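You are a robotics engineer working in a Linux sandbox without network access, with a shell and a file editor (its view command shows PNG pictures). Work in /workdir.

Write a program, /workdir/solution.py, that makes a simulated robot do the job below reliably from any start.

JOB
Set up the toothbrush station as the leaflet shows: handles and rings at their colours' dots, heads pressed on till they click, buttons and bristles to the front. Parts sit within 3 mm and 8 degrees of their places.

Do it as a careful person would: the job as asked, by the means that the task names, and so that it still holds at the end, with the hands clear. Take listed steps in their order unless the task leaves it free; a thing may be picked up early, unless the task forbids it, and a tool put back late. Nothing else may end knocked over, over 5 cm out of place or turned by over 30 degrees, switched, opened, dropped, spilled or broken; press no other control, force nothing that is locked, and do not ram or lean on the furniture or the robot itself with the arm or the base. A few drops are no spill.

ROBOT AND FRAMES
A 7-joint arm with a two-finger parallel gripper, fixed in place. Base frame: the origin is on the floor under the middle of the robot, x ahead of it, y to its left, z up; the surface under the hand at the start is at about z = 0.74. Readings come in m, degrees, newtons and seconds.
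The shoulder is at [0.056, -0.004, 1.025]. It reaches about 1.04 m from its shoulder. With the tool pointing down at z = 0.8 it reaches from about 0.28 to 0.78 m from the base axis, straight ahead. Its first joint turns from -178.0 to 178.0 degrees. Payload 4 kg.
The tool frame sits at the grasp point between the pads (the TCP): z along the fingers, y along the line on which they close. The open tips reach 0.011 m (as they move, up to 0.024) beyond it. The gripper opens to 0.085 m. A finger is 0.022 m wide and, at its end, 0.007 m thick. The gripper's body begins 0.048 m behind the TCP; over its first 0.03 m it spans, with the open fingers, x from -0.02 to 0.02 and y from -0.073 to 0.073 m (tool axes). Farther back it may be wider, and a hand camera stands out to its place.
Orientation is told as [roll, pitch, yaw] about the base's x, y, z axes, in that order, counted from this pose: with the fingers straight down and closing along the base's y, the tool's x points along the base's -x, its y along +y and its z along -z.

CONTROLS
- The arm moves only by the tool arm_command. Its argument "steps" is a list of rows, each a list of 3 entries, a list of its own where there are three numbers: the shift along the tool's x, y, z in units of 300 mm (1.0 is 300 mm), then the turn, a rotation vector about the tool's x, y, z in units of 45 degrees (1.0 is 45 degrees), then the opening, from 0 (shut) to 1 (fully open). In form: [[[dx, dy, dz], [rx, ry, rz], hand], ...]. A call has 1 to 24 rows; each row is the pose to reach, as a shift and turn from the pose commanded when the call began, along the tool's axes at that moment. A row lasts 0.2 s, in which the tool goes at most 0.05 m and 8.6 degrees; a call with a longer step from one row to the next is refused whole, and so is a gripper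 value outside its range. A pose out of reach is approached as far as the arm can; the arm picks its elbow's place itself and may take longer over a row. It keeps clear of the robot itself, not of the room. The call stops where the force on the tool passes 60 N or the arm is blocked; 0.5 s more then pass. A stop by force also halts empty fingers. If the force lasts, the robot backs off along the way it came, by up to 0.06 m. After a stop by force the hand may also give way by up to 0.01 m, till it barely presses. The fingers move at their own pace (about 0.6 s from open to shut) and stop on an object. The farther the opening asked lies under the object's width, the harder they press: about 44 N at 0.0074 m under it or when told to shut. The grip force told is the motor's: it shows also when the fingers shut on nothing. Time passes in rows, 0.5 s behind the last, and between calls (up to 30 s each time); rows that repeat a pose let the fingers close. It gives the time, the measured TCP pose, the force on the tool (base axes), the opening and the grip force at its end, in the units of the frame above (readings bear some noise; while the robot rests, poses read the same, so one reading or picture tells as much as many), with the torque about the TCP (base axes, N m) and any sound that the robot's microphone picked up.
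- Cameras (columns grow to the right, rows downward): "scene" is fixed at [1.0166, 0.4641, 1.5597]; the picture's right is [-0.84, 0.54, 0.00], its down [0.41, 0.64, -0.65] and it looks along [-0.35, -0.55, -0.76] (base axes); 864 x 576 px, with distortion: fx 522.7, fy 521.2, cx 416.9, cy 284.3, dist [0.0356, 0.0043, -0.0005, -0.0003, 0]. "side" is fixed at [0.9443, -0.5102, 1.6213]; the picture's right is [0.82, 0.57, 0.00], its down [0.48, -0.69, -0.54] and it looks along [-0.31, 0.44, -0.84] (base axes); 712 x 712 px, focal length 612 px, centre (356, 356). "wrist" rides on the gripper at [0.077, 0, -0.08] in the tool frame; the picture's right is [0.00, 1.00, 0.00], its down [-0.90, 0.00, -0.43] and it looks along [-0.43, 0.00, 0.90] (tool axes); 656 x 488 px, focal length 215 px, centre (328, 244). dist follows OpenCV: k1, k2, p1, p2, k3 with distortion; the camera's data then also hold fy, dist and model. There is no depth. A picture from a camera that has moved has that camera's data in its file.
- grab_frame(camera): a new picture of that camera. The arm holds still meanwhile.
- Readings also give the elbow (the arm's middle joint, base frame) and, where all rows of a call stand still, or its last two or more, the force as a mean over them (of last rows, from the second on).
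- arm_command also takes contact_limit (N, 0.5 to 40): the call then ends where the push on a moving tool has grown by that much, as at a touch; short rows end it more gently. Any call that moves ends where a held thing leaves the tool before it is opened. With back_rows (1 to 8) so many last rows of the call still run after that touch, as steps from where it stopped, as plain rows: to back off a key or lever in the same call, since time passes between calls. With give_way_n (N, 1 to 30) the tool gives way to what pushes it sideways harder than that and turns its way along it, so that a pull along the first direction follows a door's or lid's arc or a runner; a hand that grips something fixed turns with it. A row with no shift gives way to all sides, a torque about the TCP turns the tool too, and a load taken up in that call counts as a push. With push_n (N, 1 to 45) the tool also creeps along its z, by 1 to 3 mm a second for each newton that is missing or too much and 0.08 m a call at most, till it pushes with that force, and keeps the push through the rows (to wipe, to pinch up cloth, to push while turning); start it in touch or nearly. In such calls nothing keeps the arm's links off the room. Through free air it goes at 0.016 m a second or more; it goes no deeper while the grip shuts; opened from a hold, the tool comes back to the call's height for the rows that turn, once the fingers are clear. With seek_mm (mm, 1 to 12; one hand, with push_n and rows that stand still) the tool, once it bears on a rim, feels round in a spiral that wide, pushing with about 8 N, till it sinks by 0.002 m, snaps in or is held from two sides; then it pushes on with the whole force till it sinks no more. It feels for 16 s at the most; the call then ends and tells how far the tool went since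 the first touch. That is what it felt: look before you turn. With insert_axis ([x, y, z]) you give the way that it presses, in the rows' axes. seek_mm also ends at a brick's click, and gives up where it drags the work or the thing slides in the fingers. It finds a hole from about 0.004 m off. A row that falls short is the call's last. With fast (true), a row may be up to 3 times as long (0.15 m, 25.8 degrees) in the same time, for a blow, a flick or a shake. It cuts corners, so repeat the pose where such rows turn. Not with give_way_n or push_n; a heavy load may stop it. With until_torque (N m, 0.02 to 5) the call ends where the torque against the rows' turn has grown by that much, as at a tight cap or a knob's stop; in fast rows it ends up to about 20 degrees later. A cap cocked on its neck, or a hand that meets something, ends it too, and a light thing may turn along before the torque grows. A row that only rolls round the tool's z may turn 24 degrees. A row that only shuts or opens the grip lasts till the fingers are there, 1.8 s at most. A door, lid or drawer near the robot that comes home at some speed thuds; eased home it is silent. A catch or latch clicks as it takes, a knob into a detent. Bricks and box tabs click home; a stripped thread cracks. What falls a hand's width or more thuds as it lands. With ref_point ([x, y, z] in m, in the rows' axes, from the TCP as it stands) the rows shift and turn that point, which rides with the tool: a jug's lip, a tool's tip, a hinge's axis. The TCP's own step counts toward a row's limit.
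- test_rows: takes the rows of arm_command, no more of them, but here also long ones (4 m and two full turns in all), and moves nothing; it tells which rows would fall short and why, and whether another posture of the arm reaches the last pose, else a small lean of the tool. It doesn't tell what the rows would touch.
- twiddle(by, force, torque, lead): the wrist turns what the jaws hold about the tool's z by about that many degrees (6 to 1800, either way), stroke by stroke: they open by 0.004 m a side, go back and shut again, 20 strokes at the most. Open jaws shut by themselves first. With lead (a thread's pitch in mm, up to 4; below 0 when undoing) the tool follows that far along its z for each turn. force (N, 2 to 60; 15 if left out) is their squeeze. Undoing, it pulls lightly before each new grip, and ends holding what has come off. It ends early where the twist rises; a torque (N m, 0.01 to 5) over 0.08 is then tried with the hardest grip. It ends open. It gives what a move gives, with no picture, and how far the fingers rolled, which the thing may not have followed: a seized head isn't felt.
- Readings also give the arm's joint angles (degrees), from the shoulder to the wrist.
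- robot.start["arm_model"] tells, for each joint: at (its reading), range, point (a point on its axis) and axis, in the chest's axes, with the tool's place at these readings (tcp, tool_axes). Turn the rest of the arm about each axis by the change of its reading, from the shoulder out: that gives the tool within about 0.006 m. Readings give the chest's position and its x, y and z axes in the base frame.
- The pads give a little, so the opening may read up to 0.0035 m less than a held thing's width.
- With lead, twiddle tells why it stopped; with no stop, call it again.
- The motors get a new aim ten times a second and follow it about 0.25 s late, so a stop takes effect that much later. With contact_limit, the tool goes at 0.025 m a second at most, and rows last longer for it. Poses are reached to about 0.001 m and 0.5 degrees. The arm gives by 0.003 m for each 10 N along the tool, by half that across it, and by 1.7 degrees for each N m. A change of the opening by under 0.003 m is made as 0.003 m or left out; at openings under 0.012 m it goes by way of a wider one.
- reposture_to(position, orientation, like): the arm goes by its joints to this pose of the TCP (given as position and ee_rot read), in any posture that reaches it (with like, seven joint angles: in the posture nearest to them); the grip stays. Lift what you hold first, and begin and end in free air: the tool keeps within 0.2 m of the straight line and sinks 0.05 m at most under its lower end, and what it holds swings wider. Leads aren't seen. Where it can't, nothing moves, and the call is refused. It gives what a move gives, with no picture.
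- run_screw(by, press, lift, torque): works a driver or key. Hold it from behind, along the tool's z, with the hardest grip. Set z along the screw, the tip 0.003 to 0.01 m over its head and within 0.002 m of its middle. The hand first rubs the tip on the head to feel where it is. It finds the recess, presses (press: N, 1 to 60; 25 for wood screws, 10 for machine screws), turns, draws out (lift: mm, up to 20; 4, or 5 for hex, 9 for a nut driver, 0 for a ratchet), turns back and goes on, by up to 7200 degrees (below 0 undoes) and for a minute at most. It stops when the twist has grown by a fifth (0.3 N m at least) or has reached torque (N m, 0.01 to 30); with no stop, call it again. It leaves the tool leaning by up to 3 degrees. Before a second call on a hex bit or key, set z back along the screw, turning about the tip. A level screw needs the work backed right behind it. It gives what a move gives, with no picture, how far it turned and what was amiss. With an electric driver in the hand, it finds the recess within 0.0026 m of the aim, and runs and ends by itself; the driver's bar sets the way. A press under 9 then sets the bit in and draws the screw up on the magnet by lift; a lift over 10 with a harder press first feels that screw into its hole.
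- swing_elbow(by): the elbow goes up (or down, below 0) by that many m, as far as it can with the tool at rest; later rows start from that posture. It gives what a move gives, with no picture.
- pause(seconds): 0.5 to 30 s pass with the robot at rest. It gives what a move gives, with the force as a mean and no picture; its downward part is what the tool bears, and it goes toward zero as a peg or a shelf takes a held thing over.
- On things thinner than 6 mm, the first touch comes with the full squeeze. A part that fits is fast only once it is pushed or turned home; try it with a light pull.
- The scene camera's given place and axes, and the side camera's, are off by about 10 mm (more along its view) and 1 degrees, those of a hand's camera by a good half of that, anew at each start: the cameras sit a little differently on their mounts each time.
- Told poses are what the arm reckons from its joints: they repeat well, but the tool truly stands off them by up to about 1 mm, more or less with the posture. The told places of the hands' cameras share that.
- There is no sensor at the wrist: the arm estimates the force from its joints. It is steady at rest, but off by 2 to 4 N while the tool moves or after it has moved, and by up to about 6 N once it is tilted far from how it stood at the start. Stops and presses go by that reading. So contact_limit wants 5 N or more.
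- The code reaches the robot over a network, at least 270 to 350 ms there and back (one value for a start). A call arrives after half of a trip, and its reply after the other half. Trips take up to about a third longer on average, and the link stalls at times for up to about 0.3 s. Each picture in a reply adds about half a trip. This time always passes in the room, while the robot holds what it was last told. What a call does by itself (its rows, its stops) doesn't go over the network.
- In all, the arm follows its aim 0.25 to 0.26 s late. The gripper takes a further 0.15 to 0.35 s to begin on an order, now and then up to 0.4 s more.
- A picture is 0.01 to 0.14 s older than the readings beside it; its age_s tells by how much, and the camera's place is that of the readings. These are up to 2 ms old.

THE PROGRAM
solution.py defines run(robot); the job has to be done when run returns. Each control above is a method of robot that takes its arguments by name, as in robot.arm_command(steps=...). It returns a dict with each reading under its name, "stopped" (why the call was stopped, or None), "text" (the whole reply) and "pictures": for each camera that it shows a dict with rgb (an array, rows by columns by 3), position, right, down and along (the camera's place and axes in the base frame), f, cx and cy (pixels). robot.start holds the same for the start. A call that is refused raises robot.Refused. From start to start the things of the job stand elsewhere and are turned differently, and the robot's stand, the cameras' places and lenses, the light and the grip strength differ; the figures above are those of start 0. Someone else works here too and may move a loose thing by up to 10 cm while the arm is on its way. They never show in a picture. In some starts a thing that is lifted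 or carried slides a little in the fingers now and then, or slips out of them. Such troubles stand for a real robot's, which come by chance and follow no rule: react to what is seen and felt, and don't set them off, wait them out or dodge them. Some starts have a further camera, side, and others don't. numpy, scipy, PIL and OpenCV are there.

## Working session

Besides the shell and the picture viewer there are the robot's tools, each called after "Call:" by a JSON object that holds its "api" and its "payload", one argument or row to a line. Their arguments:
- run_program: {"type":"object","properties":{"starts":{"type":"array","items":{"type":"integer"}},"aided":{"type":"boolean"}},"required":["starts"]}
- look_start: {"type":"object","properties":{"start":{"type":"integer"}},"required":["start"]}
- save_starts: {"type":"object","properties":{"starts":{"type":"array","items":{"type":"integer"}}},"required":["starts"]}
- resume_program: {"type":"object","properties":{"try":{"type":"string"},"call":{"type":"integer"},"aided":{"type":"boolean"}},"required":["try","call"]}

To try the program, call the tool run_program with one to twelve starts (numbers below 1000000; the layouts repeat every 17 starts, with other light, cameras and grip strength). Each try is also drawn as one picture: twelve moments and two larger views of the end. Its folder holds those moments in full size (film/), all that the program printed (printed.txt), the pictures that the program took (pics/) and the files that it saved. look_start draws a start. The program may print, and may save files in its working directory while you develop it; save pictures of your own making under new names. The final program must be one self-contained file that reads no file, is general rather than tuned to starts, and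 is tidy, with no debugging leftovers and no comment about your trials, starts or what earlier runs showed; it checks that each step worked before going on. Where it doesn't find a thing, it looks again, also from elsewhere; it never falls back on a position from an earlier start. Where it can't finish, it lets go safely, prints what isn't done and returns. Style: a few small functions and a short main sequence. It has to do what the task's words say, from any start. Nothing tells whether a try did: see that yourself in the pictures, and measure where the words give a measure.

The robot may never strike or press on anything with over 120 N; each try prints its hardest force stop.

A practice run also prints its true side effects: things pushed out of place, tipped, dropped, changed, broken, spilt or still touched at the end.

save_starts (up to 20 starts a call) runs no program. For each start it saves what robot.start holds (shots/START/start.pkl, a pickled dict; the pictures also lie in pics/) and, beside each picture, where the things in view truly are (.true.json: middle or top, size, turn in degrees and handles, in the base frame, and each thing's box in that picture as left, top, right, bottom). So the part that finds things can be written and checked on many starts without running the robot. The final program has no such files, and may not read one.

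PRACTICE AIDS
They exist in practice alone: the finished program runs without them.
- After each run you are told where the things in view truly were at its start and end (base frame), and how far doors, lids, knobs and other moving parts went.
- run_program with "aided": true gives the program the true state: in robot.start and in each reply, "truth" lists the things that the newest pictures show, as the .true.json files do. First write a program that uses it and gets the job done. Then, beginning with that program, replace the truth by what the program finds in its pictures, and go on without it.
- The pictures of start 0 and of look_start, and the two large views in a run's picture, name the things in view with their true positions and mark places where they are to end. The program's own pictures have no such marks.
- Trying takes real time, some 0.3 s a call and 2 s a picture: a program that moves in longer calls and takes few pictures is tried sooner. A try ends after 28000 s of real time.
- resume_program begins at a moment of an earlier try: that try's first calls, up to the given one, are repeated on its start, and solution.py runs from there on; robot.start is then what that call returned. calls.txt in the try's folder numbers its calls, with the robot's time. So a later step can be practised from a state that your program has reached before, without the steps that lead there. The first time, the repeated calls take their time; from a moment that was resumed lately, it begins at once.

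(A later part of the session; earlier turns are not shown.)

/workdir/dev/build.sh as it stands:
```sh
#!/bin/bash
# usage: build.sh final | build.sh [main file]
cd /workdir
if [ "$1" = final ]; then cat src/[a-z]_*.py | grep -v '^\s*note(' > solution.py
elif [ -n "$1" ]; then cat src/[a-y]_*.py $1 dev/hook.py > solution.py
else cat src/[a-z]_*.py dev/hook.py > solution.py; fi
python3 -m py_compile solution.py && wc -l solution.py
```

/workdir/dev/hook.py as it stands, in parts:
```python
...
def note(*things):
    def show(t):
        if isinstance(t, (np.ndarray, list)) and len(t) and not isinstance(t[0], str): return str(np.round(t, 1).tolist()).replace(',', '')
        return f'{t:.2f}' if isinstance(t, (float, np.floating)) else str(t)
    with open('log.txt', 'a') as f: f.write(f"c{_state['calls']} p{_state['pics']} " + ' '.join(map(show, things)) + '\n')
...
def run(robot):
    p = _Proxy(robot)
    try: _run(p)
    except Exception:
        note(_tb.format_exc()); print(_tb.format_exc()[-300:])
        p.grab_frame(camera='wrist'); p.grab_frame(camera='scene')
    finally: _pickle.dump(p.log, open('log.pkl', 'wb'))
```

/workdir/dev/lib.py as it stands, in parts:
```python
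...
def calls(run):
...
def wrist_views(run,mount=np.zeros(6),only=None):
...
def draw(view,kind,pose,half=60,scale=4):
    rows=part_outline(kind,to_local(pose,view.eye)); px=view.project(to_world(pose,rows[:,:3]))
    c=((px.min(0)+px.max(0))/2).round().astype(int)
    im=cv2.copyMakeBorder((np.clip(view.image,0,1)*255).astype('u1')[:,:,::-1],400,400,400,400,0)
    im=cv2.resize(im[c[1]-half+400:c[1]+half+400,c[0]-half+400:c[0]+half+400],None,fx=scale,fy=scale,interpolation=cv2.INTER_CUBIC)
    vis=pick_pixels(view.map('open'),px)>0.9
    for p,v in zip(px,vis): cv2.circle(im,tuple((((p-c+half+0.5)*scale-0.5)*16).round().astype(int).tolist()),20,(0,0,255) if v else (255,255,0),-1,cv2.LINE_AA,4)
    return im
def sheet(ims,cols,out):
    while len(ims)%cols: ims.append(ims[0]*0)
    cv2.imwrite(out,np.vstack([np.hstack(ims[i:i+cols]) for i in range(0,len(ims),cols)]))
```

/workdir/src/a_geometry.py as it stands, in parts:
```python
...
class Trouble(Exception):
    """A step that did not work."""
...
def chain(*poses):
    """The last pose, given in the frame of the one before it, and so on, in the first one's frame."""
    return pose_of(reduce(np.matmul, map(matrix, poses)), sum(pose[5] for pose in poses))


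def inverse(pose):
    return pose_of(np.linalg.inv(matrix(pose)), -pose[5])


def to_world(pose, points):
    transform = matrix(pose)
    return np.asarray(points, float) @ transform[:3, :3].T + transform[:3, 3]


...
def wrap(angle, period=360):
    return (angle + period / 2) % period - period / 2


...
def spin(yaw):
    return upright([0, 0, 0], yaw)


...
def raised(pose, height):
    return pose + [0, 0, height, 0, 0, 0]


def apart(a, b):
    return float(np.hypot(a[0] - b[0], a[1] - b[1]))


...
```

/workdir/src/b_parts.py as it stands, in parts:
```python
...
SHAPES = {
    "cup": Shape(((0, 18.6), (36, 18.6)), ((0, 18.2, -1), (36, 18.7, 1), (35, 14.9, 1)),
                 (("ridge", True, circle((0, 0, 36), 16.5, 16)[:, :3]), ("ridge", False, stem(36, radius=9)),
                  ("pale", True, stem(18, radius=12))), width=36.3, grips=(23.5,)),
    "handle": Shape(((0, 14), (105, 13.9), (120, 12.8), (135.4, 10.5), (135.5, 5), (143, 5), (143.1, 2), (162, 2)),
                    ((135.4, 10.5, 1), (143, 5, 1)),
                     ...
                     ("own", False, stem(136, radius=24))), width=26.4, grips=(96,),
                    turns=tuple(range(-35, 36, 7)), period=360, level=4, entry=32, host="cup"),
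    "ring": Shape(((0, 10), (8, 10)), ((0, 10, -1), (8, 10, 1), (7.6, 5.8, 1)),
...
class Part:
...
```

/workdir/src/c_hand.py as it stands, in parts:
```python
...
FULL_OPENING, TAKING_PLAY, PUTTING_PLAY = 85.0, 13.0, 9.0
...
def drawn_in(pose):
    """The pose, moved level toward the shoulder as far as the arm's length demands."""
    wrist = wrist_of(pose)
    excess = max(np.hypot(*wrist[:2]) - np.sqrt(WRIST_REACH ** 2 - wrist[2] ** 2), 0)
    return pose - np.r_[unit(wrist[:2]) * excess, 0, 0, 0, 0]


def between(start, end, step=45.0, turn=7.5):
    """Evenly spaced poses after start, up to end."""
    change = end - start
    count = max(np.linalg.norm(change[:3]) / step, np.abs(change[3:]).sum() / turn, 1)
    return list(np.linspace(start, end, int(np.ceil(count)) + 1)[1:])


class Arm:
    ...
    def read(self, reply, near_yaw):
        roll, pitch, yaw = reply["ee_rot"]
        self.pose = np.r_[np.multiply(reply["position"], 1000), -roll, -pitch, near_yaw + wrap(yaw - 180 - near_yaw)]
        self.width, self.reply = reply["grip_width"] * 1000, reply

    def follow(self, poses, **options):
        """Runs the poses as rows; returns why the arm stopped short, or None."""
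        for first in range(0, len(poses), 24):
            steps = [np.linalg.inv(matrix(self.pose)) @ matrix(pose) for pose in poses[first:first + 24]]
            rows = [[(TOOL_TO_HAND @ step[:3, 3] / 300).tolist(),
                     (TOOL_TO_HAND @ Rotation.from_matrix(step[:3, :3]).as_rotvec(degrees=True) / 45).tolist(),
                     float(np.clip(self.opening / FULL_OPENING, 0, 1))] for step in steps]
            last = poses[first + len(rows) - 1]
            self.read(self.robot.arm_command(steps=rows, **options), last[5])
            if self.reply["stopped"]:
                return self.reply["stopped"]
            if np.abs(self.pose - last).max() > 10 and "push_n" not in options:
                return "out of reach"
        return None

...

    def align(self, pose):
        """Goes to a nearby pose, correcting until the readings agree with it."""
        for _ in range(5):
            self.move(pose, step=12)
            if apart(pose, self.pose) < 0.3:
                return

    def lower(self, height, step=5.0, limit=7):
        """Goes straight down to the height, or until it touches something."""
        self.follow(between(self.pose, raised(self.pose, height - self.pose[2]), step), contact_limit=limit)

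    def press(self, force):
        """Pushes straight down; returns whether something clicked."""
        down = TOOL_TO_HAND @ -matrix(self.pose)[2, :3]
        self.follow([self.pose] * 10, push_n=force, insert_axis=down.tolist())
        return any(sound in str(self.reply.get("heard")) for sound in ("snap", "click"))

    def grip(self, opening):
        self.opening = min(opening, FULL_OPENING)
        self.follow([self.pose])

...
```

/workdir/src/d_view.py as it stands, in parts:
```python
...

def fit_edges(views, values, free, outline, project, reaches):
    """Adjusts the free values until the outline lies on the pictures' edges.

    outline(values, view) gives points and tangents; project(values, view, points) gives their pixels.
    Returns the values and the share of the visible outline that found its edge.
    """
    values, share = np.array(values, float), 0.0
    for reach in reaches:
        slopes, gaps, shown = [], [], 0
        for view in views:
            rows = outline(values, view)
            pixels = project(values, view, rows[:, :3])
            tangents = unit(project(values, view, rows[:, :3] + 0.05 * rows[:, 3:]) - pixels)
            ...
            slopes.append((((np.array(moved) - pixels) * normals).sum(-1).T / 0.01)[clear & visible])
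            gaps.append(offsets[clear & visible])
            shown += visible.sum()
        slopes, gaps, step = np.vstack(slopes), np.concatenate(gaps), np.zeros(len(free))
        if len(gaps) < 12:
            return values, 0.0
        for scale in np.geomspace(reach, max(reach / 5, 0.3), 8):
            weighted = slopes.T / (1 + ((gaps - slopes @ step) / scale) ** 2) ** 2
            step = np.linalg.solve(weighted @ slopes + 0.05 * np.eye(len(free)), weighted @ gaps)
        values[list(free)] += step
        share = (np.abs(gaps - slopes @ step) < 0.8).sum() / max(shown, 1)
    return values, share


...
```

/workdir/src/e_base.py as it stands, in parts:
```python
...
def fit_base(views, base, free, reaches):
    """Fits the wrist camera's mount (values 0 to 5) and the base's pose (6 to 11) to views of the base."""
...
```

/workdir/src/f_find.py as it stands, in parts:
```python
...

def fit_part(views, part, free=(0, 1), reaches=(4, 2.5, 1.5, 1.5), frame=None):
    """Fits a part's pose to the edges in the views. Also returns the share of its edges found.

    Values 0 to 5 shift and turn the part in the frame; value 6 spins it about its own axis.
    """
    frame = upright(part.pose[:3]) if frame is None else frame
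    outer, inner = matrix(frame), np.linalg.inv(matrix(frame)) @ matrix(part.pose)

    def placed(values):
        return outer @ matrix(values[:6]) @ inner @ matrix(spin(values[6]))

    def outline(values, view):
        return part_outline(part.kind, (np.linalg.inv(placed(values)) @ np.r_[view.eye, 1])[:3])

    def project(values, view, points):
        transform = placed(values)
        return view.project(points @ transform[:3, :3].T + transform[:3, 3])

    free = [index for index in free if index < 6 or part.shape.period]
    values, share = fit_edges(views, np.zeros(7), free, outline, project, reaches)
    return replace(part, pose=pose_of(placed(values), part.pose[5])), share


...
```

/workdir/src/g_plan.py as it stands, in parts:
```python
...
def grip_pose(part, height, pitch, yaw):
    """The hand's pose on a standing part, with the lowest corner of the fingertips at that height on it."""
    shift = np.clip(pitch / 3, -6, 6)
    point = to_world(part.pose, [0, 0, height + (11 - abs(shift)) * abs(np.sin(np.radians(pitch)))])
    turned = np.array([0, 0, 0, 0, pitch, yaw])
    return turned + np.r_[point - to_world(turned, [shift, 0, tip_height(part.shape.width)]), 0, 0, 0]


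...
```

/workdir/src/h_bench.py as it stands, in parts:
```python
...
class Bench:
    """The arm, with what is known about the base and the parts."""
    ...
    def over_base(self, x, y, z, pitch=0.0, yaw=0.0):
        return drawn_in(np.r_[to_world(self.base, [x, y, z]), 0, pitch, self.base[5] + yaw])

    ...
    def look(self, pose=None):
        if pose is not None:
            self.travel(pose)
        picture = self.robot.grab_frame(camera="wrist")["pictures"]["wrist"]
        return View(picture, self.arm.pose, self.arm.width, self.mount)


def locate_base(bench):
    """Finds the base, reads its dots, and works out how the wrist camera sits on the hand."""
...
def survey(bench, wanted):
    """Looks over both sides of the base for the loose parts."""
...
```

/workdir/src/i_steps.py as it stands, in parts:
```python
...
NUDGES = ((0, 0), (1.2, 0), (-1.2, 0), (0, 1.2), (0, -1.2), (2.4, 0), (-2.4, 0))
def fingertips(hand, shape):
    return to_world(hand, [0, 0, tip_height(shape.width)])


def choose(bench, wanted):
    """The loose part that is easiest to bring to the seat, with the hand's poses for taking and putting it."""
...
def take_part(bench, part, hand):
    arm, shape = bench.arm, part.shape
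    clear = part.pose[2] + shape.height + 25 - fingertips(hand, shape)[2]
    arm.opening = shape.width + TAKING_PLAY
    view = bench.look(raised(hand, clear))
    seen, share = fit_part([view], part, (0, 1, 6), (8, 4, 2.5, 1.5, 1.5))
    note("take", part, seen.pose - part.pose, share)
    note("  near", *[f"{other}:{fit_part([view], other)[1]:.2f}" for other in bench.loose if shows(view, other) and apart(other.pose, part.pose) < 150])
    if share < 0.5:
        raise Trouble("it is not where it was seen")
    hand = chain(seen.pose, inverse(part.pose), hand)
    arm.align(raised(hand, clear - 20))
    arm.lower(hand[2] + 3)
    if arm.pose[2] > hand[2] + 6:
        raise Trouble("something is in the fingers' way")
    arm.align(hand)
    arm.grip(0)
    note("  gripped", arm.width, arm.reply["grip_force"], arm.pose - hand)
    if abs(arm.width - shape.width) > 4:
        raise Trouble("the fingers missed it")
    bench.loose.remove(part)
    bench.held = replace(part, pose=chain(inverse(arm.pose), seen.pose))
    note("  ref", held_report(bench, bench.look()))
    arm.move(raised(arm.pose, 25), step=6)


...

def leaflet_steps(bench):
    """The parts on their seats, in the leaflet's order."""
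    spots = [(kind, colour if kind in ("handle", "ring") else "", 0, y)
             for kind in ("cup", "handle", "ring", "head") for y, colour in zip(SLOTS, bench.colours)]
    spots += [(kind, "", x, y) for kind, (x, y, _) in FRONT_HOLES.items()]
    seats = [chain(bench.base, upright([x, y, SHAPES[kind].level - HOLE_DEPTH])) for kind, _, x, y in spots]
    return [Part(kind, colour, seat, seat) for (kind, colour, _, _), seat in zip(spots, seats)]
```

```bash
cd /workdir/dev && python3 - <<'E'
from lib import *
log=calls('../runs/009_start0')
for i in range(391,396):
    n,kw,rep=log[i]
    print(i,n,{k:v for k,v in kw.items() if k!='steps'},len(kw.get('steps',[])),np.round(kw['steps'][-1][0],4)*300 if 'steps' in kw else '')
    print('   ',rep.get('text','')[:900].replace('\n',' | '))
E
ls ../runs/009_start0/pics | tail -8; cat sheet.py
```

```text
391 arm_command {} 2 [-0.75 -0.75  0.39]
    time: 628.7 | position: [0.593, -0.1145, 0.9877] | ee_rot: [0.0, -0.5, -175.8] | force: [-0.3, -0.7, -0.4] | ft_torque: [0.1, -0.03, -0.01] | grip_width: 0.0127 | grip_force: 43.8 | joint angles: [-13.1, 35.1, -1.6, 68.2, 1.0, 77.2, 15.7] | elbow: [0.2941, -0.06, 1.3689] | joints allow a turn about the tool's z of: [220.0, -190.0] | chest position: [-0.0001, -0.0, 1.0249] | chest axes: [[1.0, 0.0, 0.0], [0.0, 1.0, 0.0], [0.0, 0.0, 1.0]]
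392 arm_command {'contact_limit': 7} 10 [ 0.21  0.   23.4 ]
    time: 631.7 | position: [0.5934, -0.1141, 0.9711] | ee_rot: [0.0, -0.2, -175.8] | force: [-0.7, 0.3, -0.1] | ft_torque: [-0.09, -0.14, 0.08] | grip_width: 0.0127 | grip_force: 43.2 | joint angles: [-13.1, 35.6, -1.6, 70.4, 1.1, 74.2, 15.6] | elbow: [0.2971, -0.061, 1.3671] | joints allow a turn about the tool's z of: [220.0, -190.0] | chest position: [-0.0001, -0.0, 1.0249] | chest axes: [[1.0, 0.0, 0.0], [0.0, 1.0, 0.0], [0.0, 0.0, 1.0]] | stopped in row 10: the force on the tool changed by as much as was asked; the commanded pose now lies on the row's line, as far along as the tool got
393 arm_command {'push_n': 25, 'insert_axis': [0.003490651415223732, -2.710505431213761e-20, 0.9999939076577904]} 10 [-0.  0.  0.]
    time: 634.5 | position: [0.5968, -0.1147, 0.9649] | ee_rot: [0.4, 1.1, -175.8] | force: [-0.1, 0.5, 24.2] | mean force: [-0.78, 0.4, 18.42] | ft_torque: [-0.11, 0.0, -0.01] | grip_width: 0.0127 | grip_force: 43.6 | joint angles: [-13.0, 35.4, -1.6, 72.0, 1.1, 71.5, 15.6] | elbow: [0.296, -0.06, 1.368] | joints allow a turn about the tool's z of: [230.0, -190.0] | chest position: [-0.0006, 0.0001, 1.0249] | chest axes: [[1.0, 0.0, 0.0005], [0.0, 1.0, -0.0001], [-0.0005, 0.0001, 1.0]] | heard: snap
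394 arm_command {} 1 [0. 0. 0.]
    time: 636.4 | position: [0.5969, -0.1147, 0.9645] | ee_rot: [0.4, 1.1, -175.8] | force: [0.5, -0.9, -1.2] | mean force: [-0.07, -0.31, -0.63] | ft_torque: [0.12, 0.03, 0.02] | grip_width: 0.022 | grip_force: 0.0 | joint angles: [-13.1, 35.3, -1.6, 72.2, 1.1, 71.3, 15.6] | elbow: [0.295, -0.06, 1.368] | joints allow a turn about the tool's z of: [220.0, -190.0] | chest position: [-0.0001, -0.0, 1.0249] | chest axes: [[1.0, 0.0, 0.0], [0.0, 1.0, 0.0], [0.0, 0.0, 1.0]]
395 arm_command {} 6 [  0.99   0.36 -51.63]
    time: 638.5 | position: [0.5935, -0.1144, 0.9983] | ee_rot: [-0.1, -0.3, -175.8] | force: [-1.1, -0.3, -1.5] | ft_torque: [-0.02, -0.24, -0.03] | grip_width: 0.022 | grip_force: 0.0 | joint angles: [-13.1, 34.7, -1.6, 66.9, 0.9, 78.7, 15.8] | elbow: [0.2918, -0.0591, 1.3711] | joints allow a turn about the tool's z of: [220.0, -190.0] | chest position: [-0.0001, -0.0, 1.0249] | chest axes: [[1.0, 0.0, 0.0], [0.0, 1.0, 0.0], [0.0, 0.0, 1.0]]
430_wrist.json
430_wrist.png
435_wrist.json
435_wrist.png
443_wrist.json
443_wrist.png
444_scene.json
444_scene.png
import sys,cv2,numpy as np
# sheet.py out cols crop(x0,y0,x1,y1|-) scale files...
out,cols,crop,sc=sys.argv[1],int(sys.argv[2]),sys.argv[3],float(sys.argv[4]); ims=[]
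for f in sys.argv[5:]:
    im=cv2.imread(f)
    if crop!='-':
        a=list(map(int,crop.split(','))); im=im[a[1]:a[3],a[0]:a[2]]
    im=cv2.resize(im,None,fx=sc,fy=sc,interpolation=cv2.INTER_CUBIC if sc>1 else cv2.INTER_AREA)
    cv2.putText(im,f.split('/')[-1][:3]+' '+f.split('/')[1][-7:],(3,14),0,0.45,(0,0,255),1); ims.append(im)
while len(ims)%cols: ims.append(ims[0]*0)
cv2.imwrite(out,np.vstack([np.hstack(ims[i:i+cols]) for i in range(0,len(ims),cols)]))
```

```bash
cd /workdir/dev && python3 - <<'E'
from lib import *
for r in ('006_start0','007_start0'):
    log=calls('../runs/'+r)
    idx=[i for i,(n,kw,rep) in enumerate(log) if 'push_n' in kw and 'seek_mm' not in kw]
    for j in idx:
        for i in range(j-1,min(j+5,len(log))):
            n,kw,rep=log[i]
            if 'steps' in kw: print(r,i,{k:v for k,v in kw.items() if k not in('steps','insert_axis')},len(kw['steps']),np.round(np.array(kw['steps'][-1][0])*300,1),round(kw['steps'][-1][2]*85),rep['time'],rep['position'],rep['ee_rot'],rep['force'],rep.get('heard'))
        print()
E
cd /workdir; python3 dev/sheet.py v/a.png 4 228,170,428,420 2 runs/009_start0/pics/{430,435,443}_wrist.png $(ls runs/009_start0/pics/*_wrist.png | tail -4 | head -1)
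```

```text
006_start0 154 {'contact_limit': 6} 16 [ 0.  0. 27.] 0 260.2 [0.5935, -0.0019, 0.9289] [-0.1, -0.1, 180.0] [0.3, -0.1, -2.0] None
006_start0 155 {'push_n': 25} 10 [0. 0. 0.] 0 263.1 [0.5959, -0.0013, 0.9223] [-0.1, 0.9, -180.0] [-2.8, -0.4, 23.6] snap
006_start0 157 {} 1 [ 0. -0.  0.] 28 265.4 [0.5959, -0.0013, 0.9216] [-0.1, 0.8, -180.0] [-0.3, -0.3, -1.2] None
006_start0 158 {} 7 [  1.1  -0.1 -70. ] 28 267.6 [0.594, -0.0015, 0.9743] [-0.2, -0.2, -180.0] [-0.6, 0.4, -0.8] None
```

View /workdir/v/a.png

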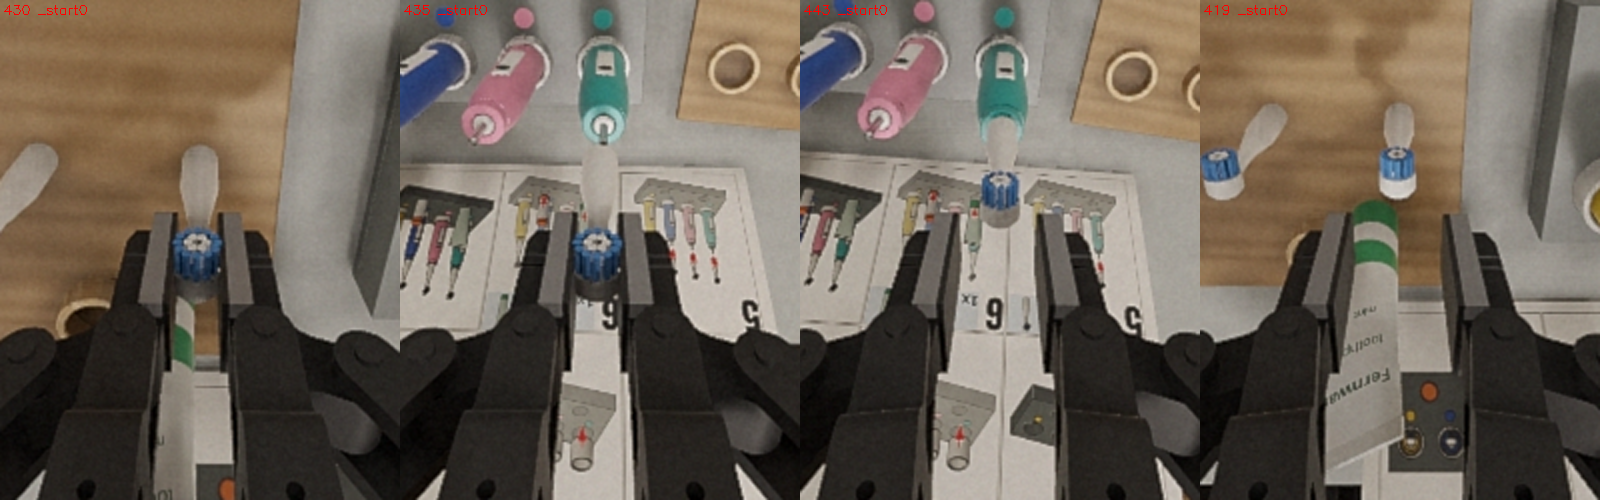

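```bash
cd /workdir/dev && cat >> lib.py <<'E'
def mount_of(run):
    import re
    l=[x for x in open(run+'/log.txt') if ' base [' in x][0]
    a=re.findall(r'\[([-0-9. ]+)\]',l)
    return np.array(a[1].split(),float),np.array(a[0].split(),float)
E
python3 - <<'E'
from lib import *
run='../runs/009_start0'
ids=[21,22,37,38,41,42,53,54,61,62,69,70]
m,b=mount_of(run)
V=wrist_views(run,m,only=[i-1 for i in ids])
ims=[]
for i,k,h in zip(ids,['cup']*2+['handle']*4+['ring']*4+['head']*2,[23.5]*2+[96]*4+[1.2]*4+[48]*2):
    v=V[i-1]; sh=SHAPES[k]
    turn={37:21,38:21,41:28,42:28}.get(i,0); pitch=-5 if i in(41,42) else 0
    g=grip_pose(Part(k,'',np.zeros(6)),h,pitch,-turn)
    ims.append(draw(v,k,chain(v.hand,inverse(g)),half={'handle':80,'head':50,'cup':50}.get(k,32),scale={'handle':2.5,'head':4,'cup':4}.get(k,6.25)))
sheet(ims,4,'../v/a.png')
E
```

```text
(no output)
```

View /workdir/v/a.png

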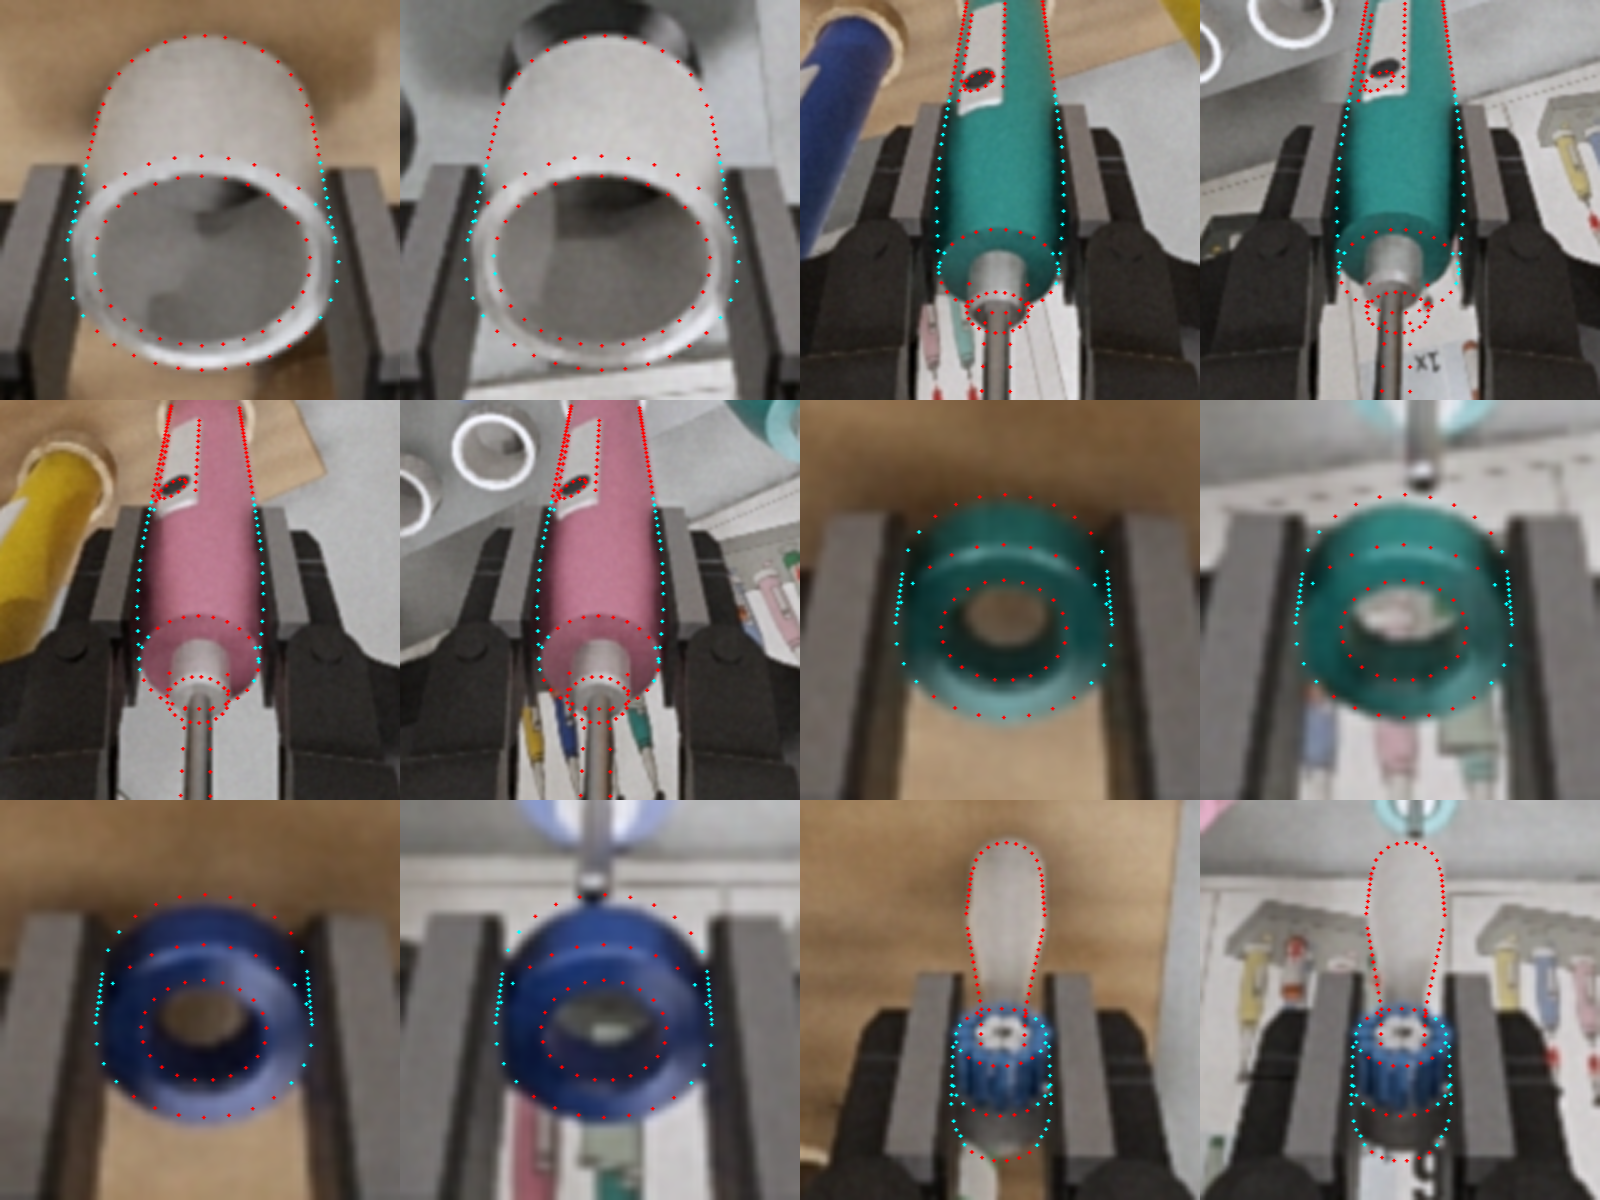

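```bash
cd /workdir/dev && python3 - <<'E'
from lib import *
run='../runs/009_start0'
m,b=mount_of(run)
V=wrist_views(run,m,only=[36,37])
g=grip_pose(Part('handle','',np.zeros(6)),96,0,-21)
ims=[]
for v in V[36:38]:
    p0=Part('handle','teal',chain(v.hand,inverse(g)))
    res=[]
    for dz,dp,ds in product((0,-3,-6),(-4,0,4),(0,)):
        p=replace(p0,pose=chain(v.hand,[0,0,dz,0,dp,0],inverse(g),spin(ds)))
        q,s=fit_part([v],p,(0,1,2,3,4,6),(4,3,2.5,1.5,1.5,1.5),v.hand)
        d=chain(inverse(v.hand),q.pose,g)
        res.append((s,d,q))
    res.sort(key=lambda r:-r[0])
    for s,d,q in res[:5]: print(round(s,2),d.round(1))
    print()
    ims.append(draw(v,'handle',res[0][2].pose,half=110,scale=3.5))
sheet(ims,2,'../v/a.png')
E
```

```text
0.85 [-0.6  0.  -1.2 -0.1 -0.5  0.4]
0.83 [-0.4  0.  -1.  -0.1 -0.2  0.4]
0.83 [-0.5  0.  -1.  -0.1 -0.3  0.4]
0.82 [-0.4  0.  -1.  -0.1 -0.2  0.4]
0.81 [-0.5  0.  -1.  -0.1 -0.3  0.4]

0.9 [ 0.   0.7 -4.  -0.7 -0.2 -6.3]
0.9 [ 0.   0.7 -4.  -0.7 -0.1 -6.3]
0.9 [ 0.   0.7 -4.  -0.7 -0.1 -6.3]
0.9 [ 0.   0.7 -4.  -0.7 -0.1 -6.3]
0.73 [ 0.7  0.6 -6.6 -0.8  0.7 -6.1]
```

View /workdir/v/a.png

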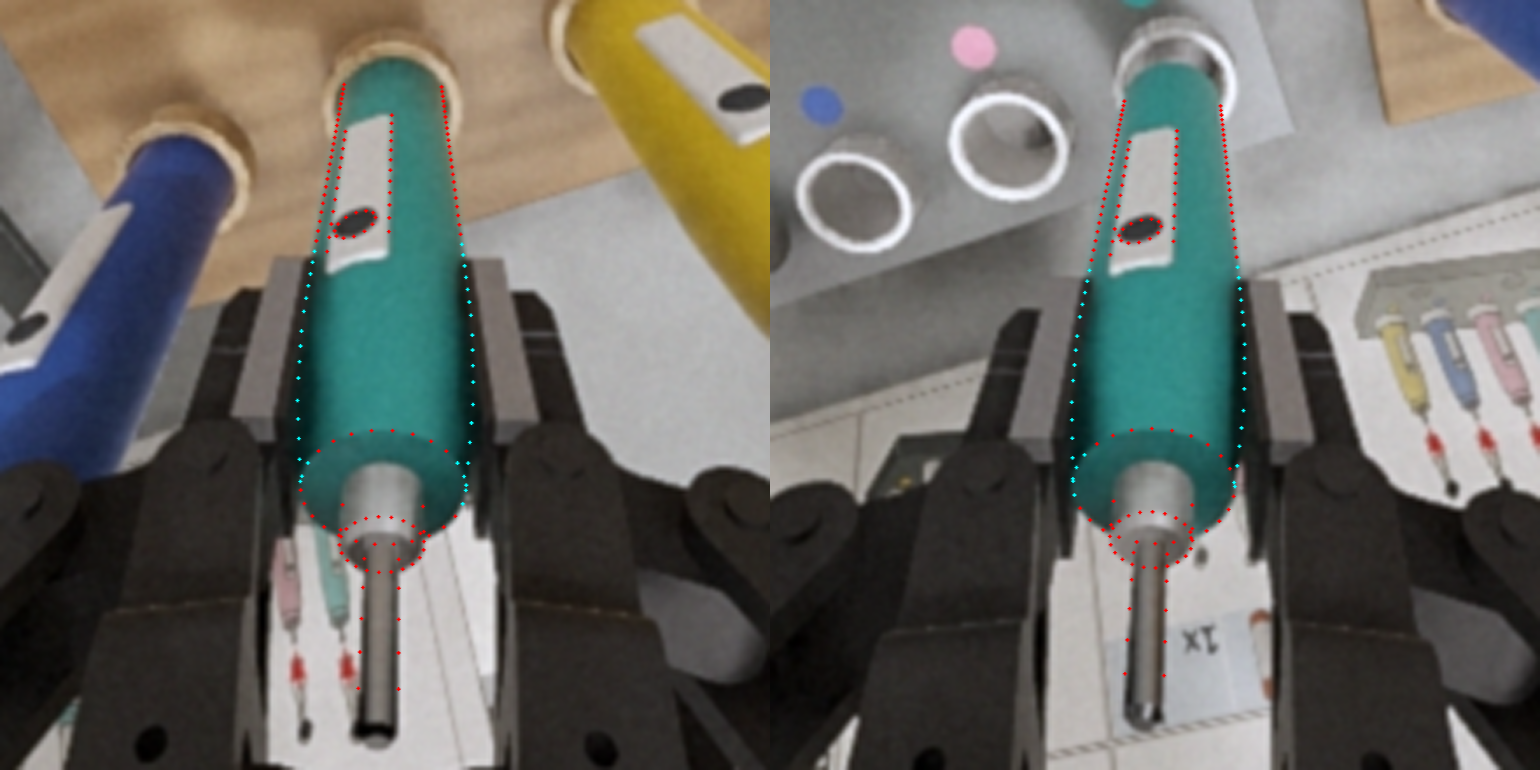

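```bash
cd /workdir
python3 - <<'E'
p='src/c_hand.py'; s=open(p).read()
a=s.index('            last = poses[first'); b=s.index('    def align(')
s=s[:a]+'''            self.read(self.robot.arm_command(steps=rows, **options), poses[first + len(rows) - 1][5])
            if self.reply["stopped"]:
                return self.reply["stopped"]
        return None

    def move(self, *corners, step=38.0):
        """Goes in straight lines from corner to corner, as far out as the arm's length allows."""
        for corner in corners:
            for _ in range(3):
                poses = [drawn_in(pose) for pose in between(self.pose, corner, step)]
                stopped = self.follow(poses + poses[-1:])
                if stopped:
                    raise Trouble(f"the arm stopped on its way ({stopped})")
                if np.abs(self.pose - poses[-1]).max() < 4:
                    break
            else:
                raise Trouble("the arm does not get there")

'''+s[b:]
open(p,'w').write(s)

p='src/d_view.py'; s=open(p).read()
s=s.replace("def fit_edges(views, values, free, outline, project, reaches):","def fit_edges(views, values, free, outline, project, reaches, stiffness=0.0):")
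s=s.replace("""    Returns the values and the share""","""    Stiffness pulls the values toward zero. Returns the values and the share""")
s=s.replace("""            step = np.linalg.solve(weighted @ slopes + 0.05 * np.eye(len(free)), weighted @ gaps)""",
"""            step = np.linalg.solve(weighted @ slopes + (0.05 + stiffness) * np.eye(len(free)),
                                   weighted @ gaps - stiffness * values[list(free)])""")
open(p,'w').write(s)

p='src/f_find.py'; s=open(p).read()
s=s.replace("frame=None):","frame=None, stiffness=0.0):").replace("outline, project, reaches)","outline, project, reaches, stiffness)")
open(p,'w').write(s)

p='src/b_parts.py'; s=open(p).read()
s=s.replace(', entry=32, host="cup")',', entry=32)')
open(p,'w').write(s)

p='src/i_steps.py'; s=open(p).read()
a=s.index('    bench.held = replace(part, pose=chain(inverse(arm.pose), seen.pose))'); b=s.index('def leaflet_steps')
s=s[:a]+'''    bench.held = replace(part, pose=chain(inverse(arm.pose), seen.pose) * [1, 0, 1, 1, 1, 1])
    note("  ref", see_held(bench, bench.look()))
    arm.move(raised(arm.pose, 25), step=6)


def see_held(bench, view):
    """The held part's pose in the hand's frame, as the view shows it: it may have slid."""
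    held, fits = bench.held, []
    free = (0, 1, 2, 3, 4) if held.kind == "head" else (0, 1, 2, 3, 4, 6)
    for sink, pitch in product((0, 3, 7), (0, -5, 5)):
        guess = replace(held, pose=chain(view.hand, [0, 0, -sink, 0, pitch, 0], held.pose))
        part, share = fit_part([view], guess, free, (4, 3, 2.5, 1.5, 1.5, 1.5), view.hand, 0.3)
        fits.append((share - 0.005 * (sink + abs(pitch)), chain(inverse(view.hand), part.pose)))
    share, pose = max(fits, key=lambda fit: fit[0])
    note("  held", chain(pose, inverse(held.pose))[:5], pose[5] - held.pose[5], share, bench.arm.width)
    return pose if share > 0.6 else held.pose


def see_seat(bench, view, wanted):
    """The seat as it shows in this view, going by the base or by the part that takes the new one."""
    if wanted.shape.host:
        host = next(part for part in bench.placed if part.kind == wanted.shape.host and apart(part.seat, wanted.seat) < 5)
        seen, share = fit_part([view], host)
        shift = seen.pose - host.seat
    else:
        base, share = fit_base([view], bench.base, (6, 7), (4, 2.5, 1.5, 1.5))
        shift = base - bench.base
    note("  seat", shift[:2], share)
    return wanted.seat + np.r_[shift[:2], 0, 0, 0, 0]


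def put_part(bench, wanted, hand):
    arm, shape = bench.arm, wanted.shape
    view = bench.look(raised(hand, shape.entry + 15))
    seat, in_hand = see_seat(bench, view, wanted), see_held(bench, view)
    yaw = chain(arm.pose, in_hand)[5]
    seat[5] = yaw + (wrap(seat[5] - yaw, shape.period) if shape.period else 0)
    home = chain(seat, inverse(in_hand))
    note("  home", home - hand)
    slack = 12 if wanted.kind == "head" else 3
    for nudge in NUDGES:
        arm.align(raised(home, shape.entry + 3) + np.r_[to_world(spin(home[5]), [*nudge, 0]), 0, 0, 0])
        for _ in range(4):
            before = arm.pose[2]
            arm.lower(home[2] - 4, 2.5)
            note("  push", nudge, arm.pose - home, arm.reply["force"], bool(arm.reply["stopped"]))
            if arm.pose[2] < home[2] + slack or arm.pose[2] > before - 0.5:
                break
        if arm.pose[2] < home[2] + slack:
            break
        arm.move(raised(arm.pose, home[2] + shape.entry + 3 - arm.pose[2]), step=6)
    else:
        raise Trouble("it does not go in")
    if wanted.kind == "head":
        clicked = any(arm.press(force) for force in (25, 35, 42))
        note("  press", clicked, arm.pose - home, arm.reply["force"])
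    arm.grip(shape.width + PUTTING_PLAY)
    bench.held = None
    arm.move(raised(arm.pose, seat[2] + shape.height + 25 - fingertips(arm.pose, shape)[2]), step=12)
    seen, share = fit_part([bench.look()], replace(wanted, pose=seat), (0, 1, 6))
    note("  check", seen.pose - seat, share)
    bench.placed.append(replace(wanted, pose=seen.pose))


'''+s[b:]
open(p,'w').write(s)
E
cat > src/z_main.py <<'E'
def run(robot):
    bench = Bench(robot)
    locate_base(bench)
    steps = leaflet_steps(bench)
    survey(bench, Counter((part.kind, part.colour) for part in steps))
    for index, wanted in enumerate(steps):
        for attempt in range(2):
            try:
                part, take, put = choose(bench, wanted)
                take_part(bench, part, take)
                break
            except Trouble as trouble:
                print(wanted, trouble)
                note("TROUBLE", wanted, trouble)
                if bench.held or attempt:
                    raise
                survey(bench, Counter((part.kind, part.colour) for part in steps[index:]))
        put_part(bench, wanted, put)
    bench.look(bench.over_base(60, 0, 280))
E
sed -i "s/note(_tb.format_exc()); print(_tb.format_exc()\[-300:\])/note(_tb.format_exc()); print(_tb.format_exc().splitlines()[-1][:200])/" dev/hook.py
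dev/build.sh
```

```text
1019 solution.py
```

Call:
{"api": "run_program", "payload": {
  "starts": [0,1,2,3]
}}

```text
start 0: the program ran to its end; ended at 947 s after 582 calls; force stops 0; side effects: tb paste is still touched; picture: runs/010_start0/film.png
truly, at the start (base frame, m): drip cup middle [0.633, -0.423, 0.766], turned -92.0 degrees; teal brush handle middle [0.582, -0.278, 0.829], turned 85.0 degrees; teal marker ring middle [0.705, 0.223, 0.752], turned 90.0 degrees; drip cup middle [0.692, -0.413, 0.766], turned 24.0 degrees; pink brush handle middle [0.571, -0.405, 0.829], turned 85.0 degrees; pink marker ring middle [0.705, 0.351, 0.752], turned 90.0 degrees; drip cup middle [0.659, -0.276, 0.766], turned -177.0 degrees; blue brush handle middle [0.587, -0.214, 0.829], turned 85.0 degrees; blue marker ring middle [0.705, 0.159, 0.752], turned 90.0 degrees; drip cup middle [0.665, -0.351, 0.766], turned -8.0 degrees; yellow brush handle middle [0.577, -0.342, 0.829], turned 85.0 degrees; yellow marker ring middle [0.712, 0.3, 0.752], turned -65.0 degrees; mint toothpaste tube middle [0.562, 0.174, 0.811], turned 128.0 degrees; sand timer middle [0.572, 0.321, 0.79], turned 134.0 degrees; brush head middle [0.627, 0.159, 0.784], turned 90.0 degrees; brush head middle [0.627, 0.223, 0.784], turned 90.0 degrees
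truly, at the end (base frame, m): drip cup middle [0.592, 0.054, 0.764], turned 13.0 degrees; teal brush handle middle [0.591, -0.113, 0.831], turned 90.0 degrees; teal marker ring middle [0.591, -0.114, 0.889], turned 29.0 degrees; drip cup middle [0.592, -0.002, 0.764], turned 94.0 degrees; pink brush handle middle [0.592, -0.057, 0.831], turned 90.0 degrees; pink marker ring middle [0.592, -0.057, 0.889], turned 53.0 degrees; drip cup middle [0.593, -0.058, 0.764], turned 177.0 degrees; blue brush handle middle [0.591, -0.002, 0.831], turned 90.0 degrees; blue marker ring middle [0.591, -0.002, 0.889], turned 74.0 degrees; drip cup middle [0.592, -0.113, 0.764], turned 13.0 degrees; yellow brush handle middle [0.591, 0.054, 0.831], turned 90.0 degrees; yellow marker ring middle [0.591, 0.054, 0.889], turned -95.0 degrees; mint toothpaste tube middle [0.652, -0.09, 0.841], turned 90.0 degrees; sand timer middle [0.654, 0.027, 0.788], turned 105.0 degrees; brush head middle [0.594, -0.113, 0.93], turned 90.0 degrees; brush head middle [0.594, -0.057, 0.93], turned 90.0 degrees
cup it is not where it was seen
<run_path>.Trouble: it does not go in

start 1: the program ran to its end; ended at 774 s after 481 calls; force stops 0; side effects: tb head2 is still touched; picture: runs/010_start1/film.png
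truly, at the start (base frame, m): drip cup middle [0.603, -0.42, 0.766], turned -172.0 degrees; teal brush handle middle [0.51, -0.283, 0.829], turned 90.0 degrees; teal marker ring middle [0.655, 0.223, 0.752], turned 90.0 degrees; drip cup middle [0.689, -0.41, 0.766], turned 90.0 degrees; pink brush handle middle [0.51, -0.411, 0.829], turned 90.0 degrees; pink marker ring middle [0.655, 0.351, 0.752], turned 90.0 degrees; drip cup middle [0.64, -0.213, 0.766], turned 19.0 degrees; blue brush handle middle [0.51, -0.219, 0.829], turned 90.0 degrees; blue marker ring middle [0.655, 0.159, 0.752], turned 90.0 degrees; drip cup middle [0.578, -0.353, 0.766], turned -83.0 degrees; yellow brush handle middle [0.51, -0.347, 0.829], turned 90.0 degrees; yellow marker ring middle [0.655, 0.287, 0.752], turned 90.0 degrees; mint toothpaste tube middle [0.471, 0.276, 0.811], turned 27.0 degrees; sand timer middle [0.535, 0.286, 0.79], turned 107.0 degrees; brush head middle [0.577, 0.159, 0.784], turned 90.0 degrees; brush head middle [0.577, 0.223, 0.784], turned 90.0 degrees
truly, at the end (base frame, m): drip cup middle [0.542, -0.002, 0.764], turned -172.0 degrees; teal brush handle middle [0.542, -0.115, 0.831], turned 90.0 degrees; teal marker ring middle [0.543, -0.115, 0.889], turned 60.0 degrees; drip cup middle [0.542, 0.053, 0.764], turned 160.0 degrees; pink brush handle middle [0.541, -0.058, 0.831], turned 90.0 degrees; pink marker ring middle [0.541, -0.057, 0.889], turned 52.0 degrees; drip cup middle [0.543, -0.115, 0.764], turned 29.0 degrees; blue brush handle middle [0.542, -0.002, 0.831], turned 90.0 degrees; blue marker ring middle [0.543, -0.002, 0.889], turned 75.0 degrees; drip cup middle [0.542, -0.057, 0.764], turned -83.0 degrees; yellow brush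 handle middle [0.543, 0.054, 0.831], turned 91.0 degrees; yellow marker ring middle [0.544, 0.054, 0.889], turned 71.0 degrees; mint toothpaste tube middle [0.471, 0.276, 0.811], turned 27.0 degrees; sand timer middle [0.535, 0.286, 0.79], turned 107.0 degrees; brush head middle [0.544, -0.115, 0.93], turned 90.0 degrees; brush head middle [0.544, -0.058, 0.93], turned 90.0 degrees
<run_path>.Trouble: it does not go in

start 2: the program ran to its end; ended at 891 s after 584 calls; force stops 0; side effects: tb paste is still touched; picture: runs/010_start2/film.png
truly, at the start (base frame, m): drip cup middle [0.64, -0.362, 0.766], turned -41.0 degrees; teal brush handle middle [0.564, -0.273, 0.829], turned 91.0 degrees; teal marker ring middle [0.716, 0.24, 0.752], turned 110.0 degrees; drip cup middle [0.618, -0.296, 0.766], turned 98.0 degrees; pink brush handle middle [0.566, -0.401, 0.829], turned 91.0 degrees; pink marker ring middle [0.705, 0.351, 0.752], turned 90.0 degrees; drip cup middle [0.622, -0.221, 0.766], turned -29.0 degrees; blue brush handle middle [0.562, -0.209, 0.829], turned 91.0 degrees; blue marker ring middle [0.705, 0.159, 0.752], turned 90.0 degrees; drip cup middle [0.726, -0.207, 0.766], turned -139.0 degrees; yellow brush handle middle [0.565, -0.337, 0.829], turned 91.0 degrees; yellow marker ring middle [0.705, 0.287, 0.752], turned 90.0 degrees; mint toothpaste tube middle [0.585, 0.252, 0.811], turned -92.0 degrees; sand timer middle [0.571, 0.324, 0.79], turned -149.0 degrees; brush head middle [0.627, 0.159, 0.784], turned 90.0 degrees; brush head middle [0.627, 0.223, 0.784], turned 90.0 degrees
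truly, at the end (base frame, m): drip cup middle [0.592, -0.002, 0.764], turned -51.0 degrees; teal brush handle middle [0.591, -0.114, 0.831], turned 90.0 degrees; teal marker ring middle [0.592, -0.114, 0.889], turned 68.0 degrees; drip cup middle [0.594, 0.054, 0.764], turned 117.0 degrees; pink brush handle middle [0.592, -0.057, 0.831], turned 91.0 degrees; pink marker ring middle [0.592, -0.058, 0.889], turned 52.0 degrees; drip cup middle [0.592, -0.114, 0.764], turned -71.0 degrees; blue brush handle middle [0.591, -0.002, 0.831], turned 90.0 degrees; blue marker ring middle [0.591, -0.002, 0.889], turned 75.0 degrees; drip cup middle [0.593, -0.057, 0.764], turned -158.0 degrees; yellow brush handle middle [0.593, 0.054, 0.831], turned 91.0 degrees; yellow marker ring middle [0.593, 0.054, 0.889], turned 80.0 degrees; mint toothpaste tube middle [0.651, -0.088, 0.837], turned 90.0 degrees; sand timer middle [0.654, 0.026, 0.788], turned 171.0 degrees; brush head middle [0.594, -0.115, 0.93], turned 90.0 degrees; brush head middle [0.594, -0.057, 0.93], turned 90.0 degrees
<run_path>.Trouble: it does not go in

start 3: the program ran to its end; ended at 890 s after 561 calls; force stops 0; side effects: tb paste is still touched; picture: runs/010_start3/film.png
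truly, at the start (base frame, m): drip cup middle [0.628, -0.231, 0.766], turned -178.0 degrees; teal brush handle middle [0.569, -0.24, 0.829], turned 94.0 degrees; teal marker ring middle [0.738, 0.264, 0.752], turned -49.0 degrees; drip cup middle [0.7, -0.271, 0.766], turned -27.0 degrees; pink brush handle middle [0.577, -0.368, 0.829], turned 94.0 degrees; pink marker ring middle [0.71, 0.403, 0.752], turned 93.0 degrees; drip cup middle [0.668, -0.354, 0.766], turned -30.0 degrees; blue brush handle middle [0.565, -0.177, 0.829], turned 94.0 degrees; blue marker ring middle [0.722, 0.211, 0.752], turned 93.0 degrees; drip cup middle [0.722, -0.158, 0.766], turned -162.0 degrees; yellow brush handle middle [0.573, -0.304, 0.829], turned 94.0 degrees; yellow marker ring middle [0.714, 0.339, 0.752], turned 93.0 degrees; mint toothpaste tube middle [0.575, 0.387, 0.811], turned -105.0 degrees; sand timer middle [0.572, 0.31, 0.79], turned 175.0 degrees; brush head middle [0.644, 0.207, 0.784], turned 93.0 degrees; brush head middle [0.64, 0.27, 0.784], turned 93.0 degrees
truly, at the end (base frame, m): drip cup middle [0.593, -0.064, 0.764], turned -158.0 degrees; teal brush handle middle [0.592, -0.063, 0.831], turned 89.0 degrees; teal marker ring middle [0.593, -0.063, 0.889], turned -56.0 degrees; drip cup middle [0.592, 0.049, 0.764], turned 36.0 degrees; pink brush handle middle [0.592, -0.007, 0.831], turned 91.0 degrees; pink marker ring middle [0.592, -0.007, 0.889], turned 70.0 degrees; drip cup middle [0.593, 0.104, 0.764], turned 41.0 degrees; blue brush handle middle [0.591, 0.049, 0.831], turned 91.0 degrees; blue marker ring middle [0.591, 0.049, 0.889], turned 83.0 degrees; drip cup middle [0.592, -0.007, 0.764], turned 167.0 degrees; yellow brush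 handle middle [0.592, 0.105, 0.831], turned 90.0 degrees; yellow marker ring middle [0.592, 0.105, 0.889], turned 72.0 degrees; mint toothpaste tube middle [0.654, -0.039, 0.841], turned 90.0 degrees; sand timer middle [0.654, 0.076, 0.788], turned 145.0 degrees; brush head middle [0.595, -0.063, 0.93], turned 90.0 degrees; brush head middle [0.594, -0.007, 0.93], turned 90.0 degrees
<run_path>.Trouble: it does not go in
```

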